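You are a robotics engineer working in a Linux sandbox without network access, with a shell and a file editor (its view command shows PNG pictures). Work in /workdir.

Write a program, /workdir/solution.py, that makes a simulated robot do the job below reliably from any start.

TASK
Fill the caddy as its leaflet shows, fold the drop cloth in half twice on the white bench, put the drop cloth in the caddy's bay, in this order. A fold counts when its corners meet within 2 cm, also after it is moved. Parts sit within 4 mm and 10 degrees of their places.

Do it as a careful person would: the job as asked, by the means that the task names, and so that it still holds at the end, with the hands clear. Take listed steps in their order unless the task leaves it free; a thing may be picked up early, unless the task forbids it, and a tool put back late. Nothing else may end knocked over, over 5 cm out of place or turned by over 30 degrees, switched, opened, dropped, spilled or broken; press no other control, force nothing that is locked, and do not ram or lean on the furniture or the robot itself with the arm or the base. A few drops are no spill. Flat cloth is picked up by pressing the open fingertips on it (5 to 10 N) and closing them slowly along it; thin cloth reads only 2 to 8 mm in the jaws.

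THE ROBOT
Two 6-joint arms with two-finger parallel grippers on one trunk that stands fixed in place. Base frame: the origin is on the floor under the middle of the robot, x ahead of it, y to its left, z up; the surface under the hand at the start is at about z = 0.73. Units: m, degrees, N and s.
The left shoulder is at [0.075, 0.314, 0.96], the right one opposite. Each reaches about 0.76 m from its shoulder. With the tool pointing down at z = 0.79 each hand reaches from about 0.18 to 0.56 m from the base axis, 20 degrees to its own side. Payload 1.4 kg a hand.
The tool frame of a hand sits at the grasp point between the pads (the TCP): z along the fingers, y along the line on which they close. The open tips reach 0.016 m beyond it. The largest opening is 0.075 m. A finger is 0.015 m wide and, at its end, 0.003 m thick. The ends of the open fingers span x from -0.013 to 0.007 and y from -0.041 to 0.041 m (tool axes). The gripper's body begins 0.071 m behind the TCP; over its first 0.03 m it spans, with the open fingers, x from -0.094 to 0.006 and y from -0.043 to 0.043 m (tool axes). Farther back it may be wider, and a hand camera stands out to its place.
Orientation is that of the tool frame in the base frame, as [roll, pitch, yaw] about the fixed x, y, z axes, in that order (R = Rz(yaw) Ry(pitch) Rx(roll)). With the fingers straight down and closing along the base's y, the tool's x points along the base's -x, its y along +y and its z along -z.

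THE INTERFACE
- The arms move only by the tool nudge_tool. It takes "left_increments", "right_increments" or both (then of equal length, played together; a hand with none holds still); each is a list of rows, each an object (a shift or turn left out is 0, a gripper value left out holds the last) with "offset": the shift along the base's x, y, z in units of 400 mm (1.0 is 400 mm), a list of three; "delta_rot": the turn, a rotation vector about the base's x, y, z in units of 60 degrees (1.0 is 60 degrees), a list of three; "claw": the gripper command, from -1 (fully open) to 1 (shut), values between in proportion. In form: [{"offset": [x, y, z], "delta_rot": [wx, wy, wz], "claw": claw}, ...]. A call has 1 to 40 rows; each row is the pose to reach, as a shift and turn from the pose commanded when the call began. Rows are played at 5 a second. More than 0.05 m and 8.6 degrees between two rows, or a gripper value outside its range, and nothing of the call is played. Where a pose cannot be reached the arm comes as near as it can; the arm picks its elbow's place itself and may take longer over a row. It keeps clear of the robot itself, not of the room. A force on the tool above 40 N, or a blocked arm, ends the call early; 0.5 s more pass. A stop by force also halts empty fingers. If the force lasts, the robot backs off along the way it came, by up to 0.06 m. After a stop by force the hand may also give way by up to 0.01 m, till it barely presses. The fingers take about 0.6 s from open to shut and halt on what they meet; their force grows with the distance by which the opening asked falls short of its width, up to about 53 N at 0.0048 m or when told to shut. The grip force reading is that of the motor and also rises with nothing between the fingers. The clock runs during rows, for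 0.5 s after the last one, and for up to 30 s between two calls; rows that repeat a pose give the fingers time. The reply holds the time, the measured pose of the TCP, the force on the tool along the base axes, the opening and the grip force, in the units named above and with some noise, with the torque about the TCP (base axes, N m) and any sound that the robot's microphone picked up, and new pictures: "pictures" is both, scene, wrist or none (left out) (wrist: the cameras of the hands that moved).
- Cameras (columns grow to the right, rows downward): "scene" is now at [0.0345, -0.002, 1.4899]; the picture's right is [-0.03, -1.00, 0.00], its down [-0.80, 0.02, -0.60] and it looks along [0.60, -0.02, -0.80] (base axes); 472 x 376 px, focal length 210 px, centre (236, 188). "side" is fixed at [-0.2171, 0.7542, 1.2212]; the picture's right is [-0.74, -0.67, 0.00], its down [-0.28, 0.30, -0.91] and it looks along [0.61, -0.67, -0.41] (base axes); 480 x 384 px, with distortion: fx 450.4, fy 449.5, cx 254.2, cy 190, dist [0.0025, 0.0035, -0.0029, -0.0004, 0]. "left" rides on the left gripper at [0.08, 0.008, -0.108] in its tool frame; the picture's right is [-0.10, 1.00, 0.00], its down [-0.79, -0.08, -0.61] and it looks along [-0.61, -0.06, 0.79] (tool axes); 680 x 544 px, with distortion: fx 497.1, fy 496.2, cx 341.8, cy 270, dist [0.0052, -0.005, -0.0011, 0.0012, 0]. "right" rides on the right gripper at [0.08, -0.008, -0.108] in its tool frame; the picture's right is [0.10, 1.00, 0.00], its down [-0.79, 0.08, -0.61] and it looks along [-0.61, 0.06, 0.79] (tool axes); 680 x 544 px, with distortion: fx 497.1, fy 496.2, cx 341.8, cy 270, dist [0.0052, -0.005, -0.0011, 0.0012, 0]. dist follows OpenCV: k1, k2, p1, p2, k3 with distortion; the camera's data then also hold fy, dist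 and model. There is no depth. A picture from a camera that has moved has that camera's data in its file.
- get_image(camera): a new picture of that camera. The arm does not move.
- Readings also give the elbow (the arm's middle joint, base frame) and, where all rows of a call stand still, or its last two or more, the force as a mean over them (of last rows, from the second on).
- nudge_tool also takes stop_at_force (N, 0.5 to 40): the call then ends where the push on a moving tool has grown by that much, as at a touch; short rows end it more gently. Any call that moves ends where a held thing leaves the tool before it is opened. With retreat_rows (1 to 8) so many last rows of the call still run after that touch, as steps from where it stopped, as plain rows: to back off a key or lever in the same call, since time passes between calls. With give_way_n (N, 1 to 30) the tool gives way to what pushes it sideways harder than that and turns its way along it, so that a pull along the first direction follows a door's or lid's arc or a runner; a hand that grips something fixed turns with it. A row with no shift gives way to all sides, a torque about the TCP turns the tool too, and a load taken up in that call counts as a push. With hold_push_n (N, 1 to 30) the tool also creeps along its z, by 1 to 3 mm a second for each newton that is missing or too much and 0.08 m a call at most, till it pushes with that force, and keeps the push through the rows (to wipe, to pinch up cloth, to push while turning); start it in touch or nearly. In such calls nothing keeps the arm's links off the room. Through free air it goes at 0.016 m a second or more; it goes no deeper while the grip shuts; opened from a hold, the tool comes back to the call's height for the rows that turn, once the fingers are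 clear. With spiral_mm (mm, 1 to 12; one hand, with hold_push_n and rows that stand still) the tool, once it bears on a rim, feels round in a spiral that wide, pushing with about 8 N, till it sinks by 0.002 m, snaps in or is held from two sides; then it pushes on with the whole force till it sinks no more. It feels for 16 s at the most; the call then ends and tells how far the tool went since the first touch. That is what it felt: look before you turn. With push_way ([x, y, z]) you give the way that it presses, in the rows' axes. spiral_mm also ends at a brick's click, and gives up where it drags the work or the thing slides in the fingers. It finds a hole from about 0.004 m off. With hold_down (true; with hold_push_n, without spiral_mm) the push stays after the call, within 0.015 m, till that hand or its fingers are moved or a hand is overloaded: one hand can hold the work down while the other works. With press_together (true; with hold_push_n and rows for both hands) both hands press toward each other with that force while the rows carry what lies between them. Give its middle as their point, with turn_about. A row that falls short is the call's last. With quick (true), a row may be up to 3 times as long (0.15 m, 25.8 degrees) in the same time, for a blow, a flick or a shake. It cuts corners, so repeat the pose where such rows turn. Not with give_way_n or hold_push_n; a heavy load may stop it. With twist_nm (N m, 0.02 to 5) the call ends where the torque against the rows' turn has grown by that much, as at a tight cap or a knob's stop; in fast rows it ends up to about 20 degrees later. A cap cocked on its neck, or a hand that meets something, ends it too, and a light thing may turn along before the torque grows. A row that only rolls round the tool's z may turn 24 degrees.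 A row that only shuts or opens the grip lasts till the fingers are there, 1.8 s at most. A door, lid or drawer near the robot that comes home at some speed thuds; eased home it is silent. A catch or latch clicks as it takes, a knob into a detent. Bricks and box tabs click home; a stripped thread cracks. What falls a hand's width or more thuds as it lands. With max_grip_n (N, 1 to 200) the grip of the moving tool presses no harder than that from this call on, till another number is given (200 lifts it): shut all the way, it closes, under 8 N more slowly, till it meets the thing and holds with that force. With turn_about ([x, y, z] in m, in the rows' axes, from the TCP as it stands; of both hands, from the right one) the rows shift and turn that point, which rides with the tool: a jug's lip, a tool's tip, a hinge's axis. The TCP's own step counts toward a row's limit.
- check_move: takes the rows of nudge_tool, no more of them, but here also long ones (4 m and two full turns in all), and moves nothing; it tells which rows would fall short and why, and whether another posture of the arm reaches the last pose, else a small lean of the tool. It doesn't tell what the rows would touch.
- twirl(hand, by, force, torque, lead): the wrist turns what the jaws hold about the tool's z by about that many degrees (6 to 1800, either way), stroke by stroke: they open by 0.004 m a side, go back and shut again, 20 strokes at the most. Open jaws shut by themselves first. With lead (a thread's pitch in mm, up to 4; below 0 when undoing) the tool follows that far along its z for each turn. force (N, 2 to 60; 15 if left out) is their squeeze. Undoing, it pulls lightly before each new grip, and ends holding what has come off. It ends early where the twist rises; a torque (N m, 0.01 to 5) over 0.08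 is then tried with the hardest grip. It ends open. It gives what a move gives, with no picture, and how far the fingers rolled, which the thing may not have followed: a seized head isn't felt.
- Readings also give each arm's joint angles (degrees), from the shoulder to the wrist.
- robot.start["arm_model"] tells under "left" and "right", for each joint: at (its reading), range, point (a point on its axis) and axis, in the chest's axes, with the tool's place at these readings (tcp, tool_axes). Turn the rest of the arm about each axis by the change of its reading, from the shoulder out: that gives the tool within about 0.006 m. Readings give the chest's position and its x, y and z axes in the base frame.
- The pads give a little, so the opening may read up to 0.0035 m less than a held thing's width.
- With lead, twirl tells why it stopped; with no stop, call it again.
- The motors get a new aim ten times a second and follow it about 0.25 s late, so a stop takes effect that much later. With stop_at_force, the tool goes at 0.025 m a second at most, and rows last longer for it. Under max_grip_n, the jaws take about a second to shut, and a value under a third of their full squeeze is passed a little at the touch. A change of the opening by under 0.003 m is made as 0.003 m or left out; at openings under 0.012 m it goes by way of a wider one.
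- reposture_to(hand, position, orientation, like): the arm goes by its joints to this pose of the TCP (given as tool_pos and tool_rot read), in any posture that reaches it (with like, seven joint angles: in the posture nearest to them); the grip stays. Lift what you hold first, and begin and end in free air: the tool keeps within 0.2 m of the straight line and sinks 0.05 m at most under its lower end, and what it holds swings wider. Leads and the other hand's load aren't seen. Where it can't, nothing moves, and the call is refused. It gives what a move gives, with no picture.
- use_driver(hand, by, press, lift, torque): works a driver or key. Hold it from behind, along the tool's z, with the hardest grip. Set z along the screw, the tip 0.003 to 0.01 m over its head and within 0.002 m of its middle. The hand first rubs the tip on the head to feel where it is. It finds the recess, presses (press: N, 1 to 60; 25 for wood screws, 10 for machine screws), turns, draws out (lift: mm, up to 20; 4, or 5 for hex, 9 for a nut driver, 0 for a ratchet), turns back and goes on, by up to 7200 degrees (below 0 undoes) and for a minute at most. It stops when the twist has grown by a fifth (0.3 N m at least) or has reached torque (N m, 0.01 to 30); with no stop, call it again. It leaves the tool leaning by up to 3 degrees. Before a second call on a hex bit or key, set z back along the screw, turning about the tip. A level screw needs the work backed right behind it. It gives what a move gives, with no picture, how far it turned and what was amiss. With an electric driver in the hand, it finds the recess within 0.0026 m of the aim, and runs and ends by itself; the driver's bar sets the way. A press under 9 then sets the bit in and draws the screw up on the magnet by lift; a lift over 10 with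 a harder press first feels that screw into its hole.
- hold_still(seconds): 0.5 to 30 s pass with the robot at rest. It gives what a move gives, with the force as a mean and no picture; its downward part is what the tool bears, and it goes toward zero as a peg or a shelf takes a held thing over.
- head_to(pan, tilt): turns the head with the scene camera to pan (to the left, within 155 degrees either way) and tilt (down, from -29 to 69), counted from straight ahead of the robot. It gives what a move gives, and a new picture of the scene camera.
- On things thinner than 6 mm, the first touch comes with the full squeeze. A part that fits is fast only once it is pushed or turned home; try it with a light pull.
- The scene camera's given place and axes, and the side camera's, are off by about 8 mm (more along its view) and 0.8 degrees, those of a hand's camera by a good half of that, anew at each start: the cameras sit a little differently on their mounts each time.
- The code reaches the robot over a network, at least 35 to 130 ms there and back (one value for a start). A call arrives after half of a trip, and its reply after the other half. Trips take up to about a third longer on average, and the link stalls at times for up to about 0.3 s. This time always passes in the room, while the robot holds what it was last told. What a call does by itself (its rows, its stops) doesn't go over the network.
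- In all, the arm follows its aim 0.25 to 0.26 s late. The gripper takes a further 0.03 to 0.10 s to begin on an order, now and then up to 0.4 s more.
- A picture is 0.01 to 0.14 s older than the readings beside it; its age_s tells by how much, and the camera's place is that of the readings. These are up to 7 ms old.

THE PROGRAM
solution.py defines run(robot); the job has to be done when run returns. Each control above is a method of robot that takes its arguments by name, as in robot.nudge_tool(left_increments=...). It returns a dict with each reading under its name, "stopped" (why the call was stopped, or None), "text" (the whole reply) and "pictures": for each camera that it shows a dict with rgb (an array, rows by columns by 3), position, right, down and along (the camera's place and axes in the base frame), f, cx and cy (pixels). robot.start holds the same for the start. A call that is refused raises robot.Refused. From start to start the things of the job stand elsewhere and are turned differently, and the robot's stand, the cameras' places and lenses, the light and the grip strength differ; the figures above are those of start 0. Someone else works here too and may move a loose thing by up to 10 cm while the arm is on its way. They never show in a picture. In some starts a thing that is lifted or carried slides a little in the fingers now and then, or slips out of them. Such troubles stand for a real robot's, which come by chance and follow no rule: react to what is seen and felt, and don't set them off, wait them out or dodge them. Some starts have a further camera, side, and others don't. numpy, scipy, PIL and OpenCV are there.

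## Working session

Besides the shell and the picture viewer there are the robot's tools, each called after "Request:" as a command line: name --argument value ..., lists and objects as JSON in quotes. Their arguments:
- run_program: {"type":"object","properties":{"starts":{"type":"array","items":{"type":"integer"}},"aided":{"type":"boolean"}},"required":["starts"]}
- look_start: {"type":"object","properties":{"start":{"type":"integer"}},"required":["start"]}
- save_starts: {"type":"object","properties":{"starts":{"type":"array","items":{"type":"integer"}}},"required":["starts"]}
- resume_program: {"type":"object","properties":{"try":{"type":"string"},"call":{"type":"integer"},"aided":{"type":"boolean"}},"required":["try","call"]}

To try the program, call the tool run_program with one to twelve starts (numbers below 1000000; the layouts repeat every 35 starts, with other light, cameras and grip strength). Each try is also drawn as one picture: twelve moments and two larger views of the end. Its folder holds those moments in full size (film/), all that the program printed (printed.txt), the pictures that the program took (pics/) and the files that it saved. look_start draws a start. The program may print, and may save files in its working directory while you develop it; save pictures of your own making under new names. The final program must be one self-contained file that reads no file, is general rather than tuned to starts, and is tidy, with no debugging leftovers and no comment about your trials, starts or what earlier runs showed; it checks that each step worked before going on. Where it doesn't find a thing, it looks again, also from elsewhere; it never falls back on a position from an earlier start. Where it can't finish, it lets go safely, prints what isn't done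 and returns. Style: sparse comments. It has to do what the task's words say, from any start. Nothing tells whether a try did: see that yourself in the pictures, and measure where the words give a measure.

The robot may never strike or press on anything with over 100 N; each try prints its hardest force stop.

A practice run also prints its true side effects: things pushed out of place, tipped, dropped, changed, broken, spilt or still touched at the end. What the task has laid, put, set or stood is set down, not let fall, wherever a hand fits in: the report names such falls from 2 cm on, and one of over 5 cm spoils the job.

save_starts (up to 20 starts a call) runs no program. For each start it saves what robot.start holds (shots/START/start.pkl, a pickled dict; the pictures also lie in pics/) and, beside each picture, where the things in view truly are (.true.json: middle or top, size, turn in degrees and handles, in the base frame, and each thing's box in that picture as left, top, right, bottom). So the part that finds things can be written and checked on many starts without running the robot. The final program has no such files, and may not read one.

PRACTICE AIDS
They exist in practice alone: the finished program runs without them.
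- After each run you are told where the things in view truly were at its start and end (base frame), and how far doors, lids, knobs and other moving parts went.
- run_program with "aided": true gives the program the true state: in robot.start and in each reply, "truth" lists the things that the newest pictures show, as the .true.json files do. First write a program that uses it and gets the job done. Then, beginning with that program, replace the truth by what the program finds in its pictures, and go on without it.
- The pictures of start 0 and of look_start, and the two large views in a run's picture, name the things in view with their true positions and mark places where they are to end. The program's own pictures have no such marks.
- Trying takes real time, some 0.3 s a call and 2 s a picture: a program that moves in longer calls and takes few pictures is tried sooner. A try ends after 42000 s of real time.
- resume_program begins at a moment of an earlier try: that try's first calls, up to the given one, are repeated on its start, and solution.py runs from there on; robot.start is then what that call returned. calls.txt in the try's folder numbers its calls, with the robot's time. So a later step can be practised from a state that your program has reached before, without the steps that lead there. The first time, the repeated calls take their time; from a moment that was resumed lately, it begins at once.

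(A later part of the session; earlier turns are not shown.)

```bash
cd /workdir; ls; wc -l src/*.py dev/*.py; cat mk.sh
```

```text
__pycache__
dev
exp
mk.sh
pics
runs
shots
solution.py
src
start0
states
tile.py
v
   113 src/a_base.py
   216 src/b_arm.py
   194 src/c_view.py
   189 src/d_marks.py
   170 src/e_world.py
   123 src/f_hands.py
   246 src/g_parts.py
   119 src/h_grasp.py
   265 src/i_fill.py
    53 src/p_cloth.py
     6 dev/dry.py
    29 dev/dry2.py
    37 dev/dry_fill.py
    22 dev/fake.py
    21 dev/grid.py
    14 dev/hang.py
    19 dev/lagdata.py
    77 dev/lib.py
    10 dev/mkstates.py
    60 dev/rec.py
    20 dev/sheet.py
     9 dev/show_sv.py
    25 dev/t_cal.py
     8 dev/t_find.py
    16 dev/t_held.py
    29 dev/t_plan.py
    15 dev/t_sv.py
     6 dev/x1.py
    56 dev/x2.py
    78 dev/x3.py
   100 dev/x4.py
    21 dev/x5.py
   122 dev/x6.py
   134 dev/x7.py
   116 dev/x8.py
   126 dev/x9.py
    23 dev/y1.py
    63 dev/y2.py
  2950 total
#!/bin/bash
# mk.sh driver : src + dev harness + experiment driver -> solution.py
cat /workdir/src/*.py /workdir/dev/rec.py /workdir/dev/$1.py > /workdir/solution.py && python -m py_compile /workdir/solution.py
```

```bash
cd /workdir; cat src/a_base.py src/b_arm.py
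```

```text
"""Fill the paint caddy, fold the drop cloth twice and lay it in the caddy's bay."""
from copy import copy
from functools import cache, reduce
from typing import NamedTuple

import cv2
import numpy as np
from numpy import cos, pi, radians, sin
from numpy.linalg import norm
from scipy import ndimage
from scipy.optimize import least_squares
from scipy.spatial.transform import Rotation

BENCH = 0.73
EAST, NORTH, UP = np.eye(3)
OPEN = 0.075


class Trouble(Exception):
    """A step could not be done."""


class Dropped(Trouble):
    """What the hand held is gone."""


# ---------------------------------------------------------------- geometry

def turn(vector):
    return Rotation.from_rotvec(vector).as_matrix()


def turn_of(matrix):
    return Rotation.from_matrix(matrix).as_rotvec()


def about(axis, angle):
    angle = np.asarray(angle)[..., None, None]
    cross = np.cross(np.eye(3), axis)
    return np.eye(3) + sin(angle) * cross + (1 - cos(angle)) * (cross @ cross)


def unit(v):
    return v / np.maximum(norm(v, axis=-1, keepdims=True), 1e-12)


def level(angle):
    """Horizontal unit vectors."""
    return np.stack([cos(angle), sin(angle), np.zeros_like(angle)], -1)


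def bearing(v):
    return np.arctan2(v[..., 1], v[..., 0])


def wrap(angle):
    return (angle + pi) % (2 * pi) - pi


def at_height(point, z):
    return np.array([point[0], point[1], z])


def frame_along(axis, side):
    x = unit(np.cross(side, axis))
    return np.c_[x, np.cross(axis, x), axis]


def hand_frame(heading, pitch):
    """Fingers down, then leaning forward by pitch towards heading."""
    return about(UP, heading) @ about(NORTH, pi - pitch)


# -------------------------------------------------------------- kinematics

SHOULDER, UPPER_ARM, FOREARM, WRIST = np.array([[0.02, 0, 0.96], [0, 0, 0.264], [0.245, 0, 0.06], [0.074, 0, 0]])
TOOL_OFFSET = np.array([0.044, 0, 0.1663])
TOOL_AT_ZERO = about(NORTH, pi / 2)
JOINT_LOW = radians([-140, -88, -72, -88, -88, -118])
JOINT_HIGH = radians([140, 118, 85, 88, 88, 118])


def forward(base, q):
    """TCP, tool axes, and a point and an axis for each joint; for one or many postures."""
    q = np.moveaxis(q, -1, 0)
    swing = about(UP, q[0])
    upper, fore, wrist = (swing @ about(NORTH, angle) for angle in np.cumsum(q[1:4], 0))
    R = wrist @ about(UP, q[4]) @ about(EAST, q[5]) @ TOOL_AT_ZERO
    zero = np.zeros_like(R[..., 0])
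    points = base + np.cumsum([zero, swing @ SHOULDER, upper @ UPPER_ARM, fore @ FOREARM, wrist @ WRIST, zero], 0)
    axes = np.array([swing[..., 2], swing[..., 1], swing[..., 1], swing[..., 1], wrist[..., 2], R[..., 2]])
    return points[5] + R @ TOOL_OFFSET, R, points, axes


def inverse(base, p, R):
    """Joint angles for one or many tool poses; the elbow bends past its limit where the arm is too short."""
    centre = p - R @ TOOL_OFFSET - base
    swing = bearing(centre)
    M = about(UP, -swing) @ R @ TOOL_AT_ZERO.T
    dip = np.arctan2(-M[..., 2, 0], M[..., 0, 0])
    r = np.hypot(centre[..., 0], centre[..., 1]) - SHOULDER[0] - WRIST[0] * cos(dip)
    z = centre[..., 2] - SHOULDER[2] + WRIST[0] * sin(dip)
    upper, fore = norm(UPPER_ARM), norm(FOREARM)
    stretch = (r * r + z * z - upper ** 2 - fore ** 2) / (2 * upper * fore)
    bend = np.arccos(np.clip(stretch, -1, 1)) - np.sqrt(np.maximum(stretch - 1, 0))
    lift = np.arctan2(r, z) - np.arctan2(fore * sin(bend), upper + fore * cos(bend))
    elbow = bend - np.arctan2(FOREARM[0], FOREARM[2])
    return np.stack([swing, lift, elbow, dip - lift - elbow, np.arcsin(np.clip(M[..., 1, 0], -1, 1)),
                     np.arctan2(-M[..., 1, 2], M[..., 1, 1])], -1)


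def margins(q):
    return np.minimum(q - JOINT_LOW, JOINT_HIGH - q)


class Arm:
    """One arm: its calibration, and commands that lead each joint by its friction lag."""
    shyness = 0

    def __init__(self, name, start):
        self.name = name
        self.side = 1 if name == 'left' else -1
        self.base = np.array([0.06, 0.3 * self.side, 0])
        self.offsets, self.shift = np.zeros(6), np.zeros(3)
        self.read(start)
        self.aim = self.q.copy()
        self.opening = OPEN
        self.lag = np.stack([np.zeros(6), radians([0.25, 1.1, 0.8, 0.6, 0.7, 0.7])], 1)
        self.lag_cov = np.tile(np.diag(radians([0.3, 0.25]) ** 2), (6, 1, 1))
        camera = start['pictures'][name]
        p, R = forward(self.base, self.q)[:2]
        self.eye = R.T @ (camera['position'] - p), R.T @ camera_axes(camera)

    def read(self, reply):
        R = Rotation.from_euler('xyz', reply[self.name + '_tool_rot'], degrees=True).as_matrix()
        self.q = inverse(self.base, np.array(reply[self.name + '_tool_pos']), R)
        self.width = reply[self.name + '_width']
        self.force = np.array(reply[self.name + '_contact_force'])

    def pose(self, q=None):
        p, R = forward(self.base, (self.q if q is None else q) + self.offsets)[:2]
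        return p + self.shift, R

    def joints(self, p, R):
        return inverse(self.base, p - self.shift, R) - self.offsets

    def slack(self, p, R):
        """How far the joints stay from their limits, in radians; negative out of reach."""
        return margins(self.joints(p, R)).min(-1)

    def jacobian(self, point):
        """How a point that rides with the tool moves with each joint."""
        _, _, origins, axes = forward(self.base, self.q + self.offsets)
        return np.cross(axes, point - self.shift - origins).T

    def raised(self, p, R, z):
        """The pose lifted to at least that height, and drawn in as far as the reach demands."""
        if z <= p[2]:
            return p, R
        points = at_height(p, z) - np.outer(np.arange(0, 0.15, 0.005), level(bearing(p - self.base)))
        return points[np.argmax(self.slack(points, R) > 0.03)], R

    def line(self, poses, start=None):
        """Joint path along straight lines through the poses."""
        q = self.q if start is None else start
        path, (p0, R0) = [q[None]], self.pose(q)
        for p, R in poses:
            w = turn_of(R @ R0.T)
            t = np.linspace(0, 1, 2 + int(max(norm(p - p0) / 0.01, norm(w) / 0.04)))[1:, None]
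            path.append(self.joints(p0 + t * (p - p0), turn(t * w) @ R0))
            p0, R0 = p, R
        return self.checked(np.vstack(path))

    def arc(self, pose, start=None):
        """Joint path that turns all joints evenly."""
        q, goal = self.q if start is None else start, self.joints(*pose)
        return self.checked(np.linspace(q, goal, 2 + int(np.abs(goal - q).max() / 0.03)))

    def checked(self, path):
        if (margins(path[1:]) + [0, 0, 0.2, 0, 0, 0]).min() < -0.07:
            raise Trouble(f'the {self.name} hand cannot reach')
        return path

    def effort(self, path):
        """Progress along a joint path, in rows at full speed."""
        p, R = forward(self.base, path)[:2]
        shifts, turns = norm(np.diff(p, axis=0), axis=1), norm(turn_of(R[1:] @ R[:-1].mT), axis=1)
        return np.r_[0, np.cumsum(np.maximum(shifts / 0.04, turns / 0.125) + 1e-6)]

    def lead(self, path):
        """Commands that drag the joints along the path."""
        middle, half = self.lag.T
        aims, aim, q = [], self.aim, self.q
        for goal in path:
            moving = np.abs(goal - q) > 0.08 * half + radians(0.02)
            aim = np.where(moving, goal + middle + half * np.sign(goal - q), aim)
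            q = np.where(moving, goal, q)
            aims.append(np.clip(aim, JOINT_LOW, JOINT_HIGH))
        return aims

    def learn(self, before, aims):
        """Update each joint's dead band from the lag that is left after a free move."""
        middle, half = self.lag.T
        q, way = before, np.zeros(6)
        for aim in aims:
            dragged = np.clip(q, aim - middle - half, aim - middle + half)
            way = np.where(np.abs(dragged - q) > 1e-4, np.sign(dragged - q), way)
            q = dragged
        for j in np.flatnonzero(way):
            h = np.array([1, way[j]])
            travel = min(np.abs(self.q - before).max(), 0.5)
            cov = self.lag_cov[j] + np.diag(radians([0.3, 0.15]) ** 2) * (travel + 0.02)
            gain = cov @ h / (h @ cov @ h + radians(0.15) ** 2)
            self.lag[j] += gain * (self.aim[j] - self.q[j] - h @ self.lag[j])
            self.lag_cov[j] = cov - np.outer(gain, h @ cov)
        self.lag[:, 1] = np.clip(self.lag[:, 1], radians(0.1), radians(2))
        self.lag[:, 0] = np.clip(self.lag[:, 0], *(self.aim - self.q + np.outer([-1.2, 1.2], self.lag[:, 1])))

    def forget_aim(self):
        """The robot has reset its command to about where the arm is."""
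        self.aim = self.q.copy()
        self.lag[:, 0] = 0
        self.lag_cov[:] = np.diag(radians([0.6, 0.1]) ** 2)


def camera_axes(picture):
    u, _, vt = np.linalg.svd(np.c_[picture['right'], picture['down'], picture['along']])
    return u @ vt


class Body:
    """Plays joint paths on the robot."""

    def __init__(self, robot):
        self.robot = robot
        self.left, self.right = self.arms = Arm('left', robot.start), Arm('right', robot.start)
        self.reply = robot.start

    def call(self, control, **arguments):
        self.reply = getattr(self.robot, control)(**arguments)
        for arm in self.arms:
            arm.read(self.reply)
        return self.reply

    def send(self, aims, openings=None, **options):
        """One call through the commanded joint angles; steps that are too long are split."""
        poses = {arm: [forward(arm.base, q)[:2] for q in [arm.aim, *aims[arm]]] for arm in aims}
        count = len(next(iter(aims.values())))
        widths = {arm: np.r_[arm.opening, np.broadcast_to((openings or {}).get(arm, arm.opening), count)] for arm in aims}
        rows = {arm: [] for arm in aims}
        for i in range(count):
            steps = {arm: (way[i + 1][0] - way[i][0], turn_of(way[i + 1][1] @ way[i][1].T)) for arm, way in poses.items()}
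            parts = 1 + int(max(max(norm(d) / 0.049, norm(w) / 0.147) for d, w in steps.values()))
            for arm, (d, w) in steps.items():
                p, R = poses[arm][i]
                rows[arm] += [(p + t * d, turn(t * w) @ R, widths[arm][i + 1]) for t in np.arange(1, parts + 1) / parts]
        origin = {arm: poses[arm][0] for arm in aims}
        total = len(next(iter(rows.values())))
        for first in range(0, total, 40):
            arguments = dict(options)
            if first + 40 < total:
                arguments.pop('pictures', None)
            for arm in aims:
                p0, R0 = origin[arm]
                arguments[arm.name + '_increments'] = [
                    {'offset': ((p - p0) / 0.4).tolist(), 'delta_rot': (turn_of(R @ R0.T) * 3 / pi).tolist(),
                     'claw': float(np.clip(1 - 2 * width / OPEN, -1, 1))} for p, R, width in rows[arm][first:first + 40]]
                origin[arm] = rows[arm][first:first + 40][-1][:2]
            reply = self.call('nudge_tool', **arguments)
            short = [arm for arm in aims if reply['stopped'] or f'{arm.name} hand out of reach' in reply['text']]
            for arm in aims:
                arm.aim, arm.opening = aims[arm][-1], widths[arm][-1]
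            for arm in short:
                arm.forget_aim()
            if short:
                return False
        return True

    def move(self, paths, speed=1.0, openings=None, free=True, rest=0, **options):
        """Run joint paths together, easing in and out. False if the robot stopped short."""
        efforts = {arm: arm.effort(path) for arm, path in paths.items()}
        length = max(effort[-1] for effort in efforts.values()) / speed
        pace = [1.0]
        while sum(pace) < length:
            i = np.arange(len(pace) + 1)
            pace = np.minimum(1, np.minimum(0.5 * (i + 1), 0.25 * 2.0 ** i[::-1]))
        t = np.r_[np.cumsum(pace) / sum(pace), np.ones(rest)]
        before = {arm: arm.q for arm in paths}
        aims = {arm: arm.lead(np.stack([np.interp(t * efforts[arm][-1], efforts[arm], joint) for joint in path.T], 1))
                for arm, path in paths.items()}
        done = self.send(aims, openings, **options)
        if done and free:
            for arm in paths:
                arm.learn(before[arm], aims[arm])
        return done

    def reach(self, goals, within=0.002, tries=3, speed=0.5, **options):
        """Straight to the goal poses, then correct what is left."""
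        for _ in range(tries):
            if not self.move({arm: arm.line([pose]) for arm, pose in goals.items()}, speed, **options):
                return False
            goals = {arm: (p, R) for arm, (p, R) in goals.items()
                     if norm(arm.pose()[0] - p) > within or norm(turn_of(arm.pose()[1] @ R.T)) > 10 * within}
            if not goals:
                break
        return True

    def inch(self, arm, *steps, free=True, **options):
        """Turn a few joints by these steps in turn, while their friction holds the others."""
        middle, half = arm.lag.T
        before, q, aims = arm.q, arm.q, []
        for step in steps:
            rows = 2 + int(np.abs(step).max() / 0.015)
            aims += list(q + middle + half * np.sign(step) + np.outer(np.arange(1, rows + 1) / rows, step))
            q = q + step
        done = self.send({arm: aims + aims[-1:]}, **options)
        if done and free:
            arm.learn(before, aims)
        return done

    def ease(self, *arms):
        """Stop pushing, without moving."""
        return self.send({arm: [arm.q + arm.lag[:, 0]] * 2 for arm in arms})

    def grip(self, openings, rows=1, **options):
        """Change the openings evenly over some rows while the arms stand still."""
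        ramps = {arm: np.linspace(min(arm.opening, arm.width) if width < arm.width else arm.width, width, rows + 1)[1:]
                 for arm, width in openings.items()}
        return self.send({arm: [arm.aim] * rows for arm in openings}, ramps, **options)
```

```bash
cd /workdir; cat src/c_view.py src/d_marks.py
```

```text
# ------------------------------------------------------------------ vision

# Outline of a finger in the hand camera's view: x, y beyond the pad's face, z (tool axes).
FINGER = np.array([[6.6, 23.6, -52], [6.6, 7.55, -13.6], [6.5, 2.7, 14.3], [5.9, 0, 13.7],
                   [-4.4, 0, 13.7], [-17, 0, -0.4], [-56.6, 2.7, -43.9]]) / 1000


def finger_outlines(width):
    return [(FINGER + [0, width / 2, 0]) * [1, side, 1] for side in (1, -1)]


class Edges:
    """Contour samples: points, tangents, and the colour step from left to right of each (zero for any step)."""

    def __init__(self, points, tangents, step):
        self.points = np.reshape(points, (-1, 3))
        self.tangents = np.broadcast_to(tangents, self.points.shape)
        self.steps = np.broadcast_to(np.asarray(step, float), self.points.shape)

    @staticmethod
    def join(parts):
        return Edges(*(np.vstack([getattr(e, name) for e in parts]) for name in ('points', 'tangents', 'steps')))

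    @staticmethod
    def line(a, b, count, step):
        a, b = np.array(a, float), np.array(b, float)
        return Edges(a + np.outer((np.arange(count) + 1) / (count + 1), b - a), unit(b - a), step)

    @staticmethod
    def circle(centre, radius, count, step):
        a = np.arange(count) * 2 * pi / count
        return Edges(centre + radius * level(a), level(a + pi / 2), step)

    def moved(self, p, R):
        return Edges(self.points @ R.T + p, self.tangents @ R.T, self.steps)

    def __getitem__(self, index):
        return Edges(self.points[index], self.tangents[index], self.steps[index])


class View:
    """An undistorted picture with the pose of its camera."""

    def __init__(self, picture, arm=None, q=None):
        self.focal = np.array([picture['f'], picture.get('fy', picture['f'])])
        self.centre = np.array([picture['cx'], picture['cy']], float)
        lens = np.vstack([np.c_[np.diag(self.focal), self.centre], [0, 0, 1]])
        rgb = cv2.undistort(np.asarray(picture['rgb']), lens, np.array(picture.get('dist', np.zeros(5)), float))
        self.image = cv2.GaussianBlur(rgb.astype(np.float32), (0, 0), 0.7)
        self.hidden = np.ones(rgb.shape[:2], np.uint8)
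        self.hidden[4:-4, 4:-4] = 0
        self.p, self.R = np.array(picture['position'], float), camera_axes(picture)
        self.arm, self.blurs = arm, {}
        if arm:
            self.q, self.width, self.play = arm.q if q is None else q, arm.width, np.zeros(6)
            self.place()

    def tool(self):
        return self.arm.pose(self.q + self.play)

    def place(self):
        p, R = self.tool()
        self.p, self.R = p + R @ self.arm.eye[0], R @ self.arm.eye[1]

    def hide_gripper(self):
        p, R = self.tool()
        self.hidden[430:] = 1
        for outline in finger_outlines(self.width):
            uv = self.project(np.vstack([outline, outline[0] - [0.04, 0, 0]]) @ R.T + p)
            polygon = [uv.round().astype(np.int32)]
            cv2.fillPoly(self.hidden, polygon, 1)
            cv2.polylines(self.hidden, polygon, True, 1, 7)
        return self

    def without(self, parts):
        """The same view with these parts masked."""
        view = copy(self)
        view.hidden = self.hidden.copy()
        for part in parts:
            ring = (part.radius + 0.001) * level(np.arange(16) * pi / 8) @ frame_along(part.axis, unit(part.axis + NORTH + 0.3)).T
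            points = np.vstack([ring + part.along(s) for s in (part.sunk, part.length)])
            if ((points - self.p) @ self.R[:, 2]).min() > 0.02:
                cv2.fillConvexPoly(view.hidden, cv2.convexHull(self.project(points).round().astype(np.int32)), 1)
        return view

    def project(self, points):
        c = (points - self.p) @ self.R
        return c[..., :2] / np.maximum(c[..., 2:], 1e-3) * self.focal + self.centre

    def ray(self, uv):
        xy = (np.asarray(uv) - self.centre) / self.focal
        return np.concatenate([xy, np.ones_like(xy[..., :1])], -1) @ self.R.T

    def on_plane(self, uv, z):
        ray = self.ray(uv)
        return self.p + ray * (z - self.p[2]) / np.minimum(ray[..., 2:], -1e-3)

    def sample(self, uv, image=None):
        """Picture values at pixel positions, and whether these can be seen."""
        at = np.clip(uv, -9, 9999).astype(np.float32).reshape(-1, uv.shape[-2], 2)
        values = cv2.remap(self.image if image is None else image, at, None, cv2.INTER_LINEAR)
        seen = cv2.remap(self.hidden, at, None, cv2.INTER_NEAREST, borderValue=1) == 0
        return values.reshape(uv.shape[:-1] + values.shape[2:]), seen.reshape(uv.shape[:-1])

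    def normals(self, edges):
        uv = self.project(edges.points)
        along = unit(self.project(edges.points + 1e-4 * edges.tangents) - uv)
        return uv, along[:, ::-1] * [-1, 1]

    def match(self, edges, reach):
        """The strongest fitting colour step near each sample: pixel, normal, found, visible."""
        uv, normal = self.normals(edges)
        s = np.arange(-reach - 1.5, reach + 1.6, 0.5)
        colours, seen = self.sample(uv[:, None] + normal[:, None] * s[:, None])
        change = (colours[:, 4:] - colours[:, :-4]) * (seen[:, 4:] & seen[:, :-4])[..., None]
        size = norm(edges.steps, axis=1)[:, None]
        slope = np.where(size > 0, np.einsum('nsc,nc->ns', change, unit(edges.steps)), norm(change, axis=2))
        s, size = s[2:-2], np.where(size > 0, size, 50)
        peaks = (slope[:, 1:-1] >= slope[:, :-2]) & (slope[:, 1:-1] > slope[:, 2:])
        merit = np.minimum(slope, 0.3 * size) * (1 - 0.5 * (s / s[-1]) ** 2) + 0.05 * slope
        k = 1 + (merit[:, 1:-1] * peaks).argmax(1)
        i = np.arange(len(k))
        a, b, c = slope[i, k - 1], slope[i, k], slope[i, k + 1]
        offset = s[k] + 0.25 * np.clip((a - c) / np.minimum(a - 2 * b + c, -1e-6), -2, 2)
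        visible = seen[:, seen.shape[1] // 2]
        found = visible & peaks[i, k - 1] & (b > np.maximum(0.1 * size[:, 0], 2.5)) & seen[i, k] & seen[i, k + 4]
        return uv + normal * offset[:, None], normal, found, visible

    def misfit(self, points, pixels, normal):
        """Distances from matched edges in pixels, and their gradients by the points."""
        c = (points - self.p) @ self.R
        scaled = normal * self.focal / c[:, 2:]
        gradient = np.c_[scaled, -(scaled * c[:, :2]).sum(1) / c[:, 2]] @ self.R.T
        return ((self.project(points) - pixels) * normal).sum(1), gradient

    def contrast(self, uv, normal, steps, gap):
        """How well each colour step shows between two points gap pixels to either side; 0 where hidden."""
        if gap not in self.blurs:
            self.blurs[gap] = cv2.GaussianBlur(self.image, (0, 0), gap / 2)
        (a, left), (b, right) = (self.sample(uv + side * gap * normal, self.blurs[gap]) for side in (-1, 1))
        weights = (steps / (0.5 * (steps ** 2).sum(-1, keepdims=True))).astype(np.float32)
        return np.clip(np.einsum('...c,...c', b - a, weights), -0.5, 1) * (left & right)

    def support(self, edges, shifts, gap):
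        """How many samples of the contour show when it is shifted in space."""
        return self.contrast(self.project(edges.points + shifts[:, None]), self.normals(edges)[1], edges.steps, gap).sum(1)


def grid(reach, step):
    """Level offsets on a square grid."""
    x = np.arange(-int(reach / step), int(reach / step) + 1) * step
    return np.stack([*np.meshgrid(x, x), np.zeros((len(x), len(x)))], -1).reshape(-1, 3)


def twist_jacobian(points, gradient, centre):
    """Derivatives by a turn about centre and by a shift of the points."""
    return np.c_[np.cross(points - centre, gradient), gradient]


def robust_step(residual, jacobian, scale, state, spread):
    """One Gauss-Newton step with Cauchy weights and a Gaussian prior round zero."""
    weight = 1 / (1 + (residual / scale) ** 2) / (2 * scale) ** 2
    normal = jacobian.T @ (jacobian * weight[:, None]) + np.diag(1 / spread ** 2)
    return -np.linalg.solve(normal, jacobian.T @ (weight * residual) + state / spread ** 2)


def fit_camera(view, edges, reaches, turn_spread, shift_spread):
    """Move the camera till the edges fit. Gives the numbers of fitting and of visible samples."""
    state, spread = np.zeros(6), np.repeat([turn_spread, shift_spread], 3)
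    for reach in reaches:
        pixels, normal, found, visible = view.match(edges, reach)
        for _ in range(3):
            residual, gradient = view.misfit(edges.points[found], pixels[found], normal[found])
            step = robust_step(residual, -twist_jacobian(edges.points[found], gradient, view.p), reach / 4, state, spread)
            state += step
            view.R, view.p = turn(step[:3]) @ view.R, view.p + step[3:]
    return (np.abs(residual) < 1).sum(), visible.sum()


def calibrate_eye(arm, pictures):
    """Find the hand camera's mount from the outline of the open fingers."""
    view = View(pictures[0])
    view.image = np.sort([View(picture).image for picture in pictures], 0)[-2]
    view.hidden[436:] = 1
    view.p, view.R = arm.eye
    parts = []
    for side, outline in zip((1, -1), finger_outlines(arm.width)):
        parts += [Edges.line(a, b, count, [50 * side] * 3) for a, b, count in zip(outline, outline[1:], (14, 8, 3, 4, 8, 12))]
    fitting, visible = fit_camera(view, Edges.join(parts), (30, 20, 12, 8, 5, 3, 2, 2), 0.007, 0.005)
    if fitting > 0.6 * visible:
        arm.eye = view.p, view.R
    return fitting > 0.6 * visible


# --------------------------------------------------- caddy, board and cloth

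PAINTS = {'red': (170, 40, 35), 'yellow': (215, 170, 40), 'green': (45, 115, 55),
          'blue': (45, 65, 135), 'white': (225, 220, 200), 'black': (45, 42, 38)}
WHITE, WOOD, BROWN, SHADE, CREAM, STRIPE = np.array(
    [(195, 190, 175), (205, 170, 100), (135, 97, 55), (70, 52, 28), (225, 210, 165), (85, 115, 145)], float)


def box_outline(eye, low, high, step, spacing=0.012):
    """Level edges of the outline of a box, as seen from eye."""
    corners = np.array([[low[0], low[1]], [high[0], low[1]], [high[0], high[1]], [low[0], high[1]]])
    parts = []
    for a, b in zip(corners, np.roll(corners, -1, 0)):
        z = low[2] if (eye[:2] - a) @ [b[1] - a[1], a[0] - b[0]] > 0 else high[2]
        parts.append(Edges.line([*a, z], [*b, z], int(norm(b - a) / spacing), step))
    return parts


class Landmark:
    """Something of known shape that lies flat on the bench at x, y and yaw."""

    def __init__(self, place):
        self.place = np.array(place, float)
        self.prior = self.place.copy()

    @property
    def frame(self):
        return at_height(self.place, BENCH), about(UP, self.place[2])

    def world(self, local):
        p, R = self.frame
        return np.asarray(local) @ R.T + p

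    def local(self, points):
        p, R = self.frame
        return (points - p) @ R

    def edges(self, view):
        return self.shape(self.local(view.p)).moved(*self.frame)


class Caddy(Landmark):
    TOP, RIM, FLOOR = 0.024, 0.036, 0.006
    HOLES = {colour: (-0.075 + 0.052 * (i % 3), -0.107 - 0.052 * (i // 3), 0.024) for i, colour in enumerate(PAINTS)}
    HOLES.update({i: (0.083, -0.095 - 0.038 * i, 0.024) for i in range(3)})

    def holes(self):
        return Edges.join([Edges.circle(hole, 0.01935, 48, WOOD - PAINTS[name]) if name in PAINTS else
                           Edges.circle(hole, 0.007, 24, WOOD - SHADE) for name, hole in self.HOLES.items()])

    def shape(self, eye):
        parts = [Edges.circle(hole, 0.01935, 20, WOOD - PAINTS[name]) if name in PAINTS else
                 Edges.circle(hole, 0.007, 8, WOOD - SHADE) for name, hole in self.HOLES.items()]
        block = box_outline(eye, (-0.104, -0.188, 0), (0.104, -0.078, self.TOP), WHITE - 0.85 * WOOD)
        bay = box_outline(eye, (-0.105, -0.078, 0), (0.105, 0.188, self.RIM), WHITE - 0.85 * WOOD)
        return Edges.join(parts + block[:2] + block[3:] + bay[1:])


class Board(Landmark):
    TOP, BLOCKS = 0.012, (-0.052, 0, 0.052)

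    def shape(self, eye):
        parts = box_outline(eye, (-0.075, -0.145, 0), (0.075, 0.145, self.TOP), WHITE - BROWN, 0.01)
        for x in self.BLOCKS:
            parts += box_outline(eye, (x - 0.015, 0.0905, 0.03), (x + 0.015, 0.1205, 0.03), (-30, -28, -20), 0.009)
        return Edges.join(parts)


class Sheet(Landmark):
    """The cloth while it lies open."""
    HALF = np.array([0.1995, 0.1472])

    def shape(self, eye):
        x, y = self.HALF
        far = eye[2] > 0.6
        parts = box_outline(eye, (-x, -y, 0.001), (x, y, 0.001), (-20, 0, 20), 0.03 if far else 0.015)
        stripes = [(0.0276, 0.048)] if far else [(0.0276, 0.034), (0.0416, 0.048)]
        step = (60, 35, -10) if far else CREAM - STRIPE
        for outer, inner in stripes:
            for low, high in ((x - inner, x - outer), (outer - x, inner - x)):
                sides = box_outline(eye, (low, -y, 0.0015), (high, y, 0.0015), step, 0.01 if far else 0.024)
                ends = [Edges([(low + high) / 2, end * y, 0.0015], -end * EAST, step) for end in (-1, 1)]
                parts += sides + ends * 3
        return Edges.join(parts)


def sweep(mark, views, reach, step, yaws, gap):
    """For each yaw the best score and place on a grid round the landmark, best first."""
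    shifts, places = grid(reach, step), []
    for yaw in yaws:
        trial = type(mark)(mark.place + [0, 0, yaw])
        score = sum(view.support(trial.edges(view), shifts, gap) for view in views)
        places.append((score.max(), type(mark)(trial.place + shifts[score.argmax()])))
    return sorted(places, key=lambda found: -found[0])


def find_landmark(guess, view, yaws):
    """Search the head camera's picture. Gives the landmark and the share of its outline that fits."""
    rough = sweep(guess, [view], 0.21, 0.01, yaws, 2.5)[:6]
    score, mark = max((sweep(mark, [view], 0.015, 0.003, radians(np.arange(-4, 5)), 1.5)[0] for _, mark in rough),
                      key=lambda found: found[0])
    return mark, score / len(mark.edges(view).points)


def adjust(sightings, arms, landmarks, scale):
    """Fit the arms' calibrations and the landmarks' places to all matched edges together."""
    views = list({id(s[0]): s[0] for s in sightings}.values())
    blocks = [(arm, 'offsets', radians([3] * 6)) for arm in arms] + [(arm, 'shift', [0.012] * 3) for arm in arms]
    blocks += [(mark, 'place', [0.015, 0.015, 0.03]) for mark in landmarks]
    blocks += [(view, 'play', radians([0.15] * 6)) for view in views]
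    spread = np.concatenate([block[2] for block in blocks])
    ends = np.cumsum([len(block[2]) for block in blocks])
    at = {(id(owner), name): slice(end - len(size), end) for (owner, name, size), end in zip(blocks, ends)}
    for _ in range(3):
        residuals, jacobians = [], []
        for view, mark, local, pixels, normal in sightings:
            points = mark.world(local)
            residual, gradient = view.misfit(points, pixels, normal)
            _, _, origins, axes = forward(view.arm.base, view.q + view.play + view.arm.offsets)
            by_joint = np.stack([-np.cross(points - view.arm.shift - o, gradient) @ a for o, a in zip(origins, axes)], 1)
            J = np.zeros((len(points), len(spread)))
            J[:, at[id(view.arm), 'offsets']] = J[:, at[id(view), 'play']] = by_joint
            J[:, at[id(view.arm), 'shift']] = -gradient
            J[:, at[id(mark), 'place']] = twist_jacobian(points, gradient, mark.frame[0])[:, [3, 4, 2]]
            residuals.append(residual)
            jacobians.append(J)
        state = np.concatenate([getattr(owner, name) - (owner.prior if name == 'place' else 0) for owner, name, _ in blocks])
        step = robust_step(np.concatenate(residuals), np.vstack(jacobians), scale, state, spread)
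        for owner, name, _ in blocks:
            setattr(owner, name, getattr(owner, name) + step[at[id(owner), name]])
        for view in views:
            view.place()


def lock_on(view, mark, reach):
    """Turn the camera to where the landmark is in its picture. Gives the number of fitting samples."""
    view.place()
    edges, p, R = mark.edges(view), view.p, view.R
    shifts, results = grid(reach, 5)[:, :2], []
    for roll in (0, -0.05, 0.05) if reach > 40 else (0,):
        view.p, view.R = p, R @ about(UP, roll)
        uv, normal = view.normals(edges)
        shift = shifts[view.contrast(uv + shifts[:, None], normal, edges.steps, 6).sum(1).argmax()] / view.focal
        view.R = view.R @ turn([shift[1], -shift[0], 0])
        results.append((*fit_camera(view, edges, (12, 8, 5, 3, 2), 0.015, 0.006), view.p, view.R))
    fitting, visible, view.p, view.R = max(results, key=lambda result: result[0])
    return fitting if fitting > max(0.45 * visible, 30) else 0


def calibrate_arm(arm, views, mark):
    """Lock on from several seed pictures; keep the calibration that explains the most. Gives that number."""
    def restore(offsets, shift, place, plays):
        arm.offsets, arm.shift, mark.place = offsets, shift, place
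        for view, view.play in zip(views, plays):
            view.place()

    def state():
        return arm.offsets, arm.shift, mark.place, [view.play for view in views]

    blank, results = state(), [(0, state())]
    strength = {view: lock_on(view, mark, 90) for view in views}
    order = sorted(views, key=lambda view: -strength[view])
    for seed in order[:4]:
        restore(*blank)
        sightings = []
        for view in [seed] + [view for view in order if view is not seed]:
            if lock_on(view, mark, 35 if sightings else 90):
                sightings += sight(view, [mark])
                adjust(sightings, [arm], [mark], 1.0)
                restore(*state())
        for reach in (5, 3) if sightings else ():
            adjust([s for view in views for s in sight(view, [mark], reach)] or sightings, [arm], [mark], reach / 4)
        results.append((sum(len(s[2]) for view in views for s in sight(view, [mark], 1.5)), state()))
    count, best = max(results, key=lambda result: result[0])
    restore(*best)
    return count


def sight(view, marks, reach=2):
    sightings = []
    for mark in marks:
        edges = mark.edges(view)
        pixels, normal, found, _ = view.match(edges, reach)
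        found &= norm(edges.points - view.p, axis=1) < 0.6
        if found.sum() > 10:
            sightings.append((view, mark, mark.local(edges.points[found]), pixels[found], normal[found]))
    return sightings
```

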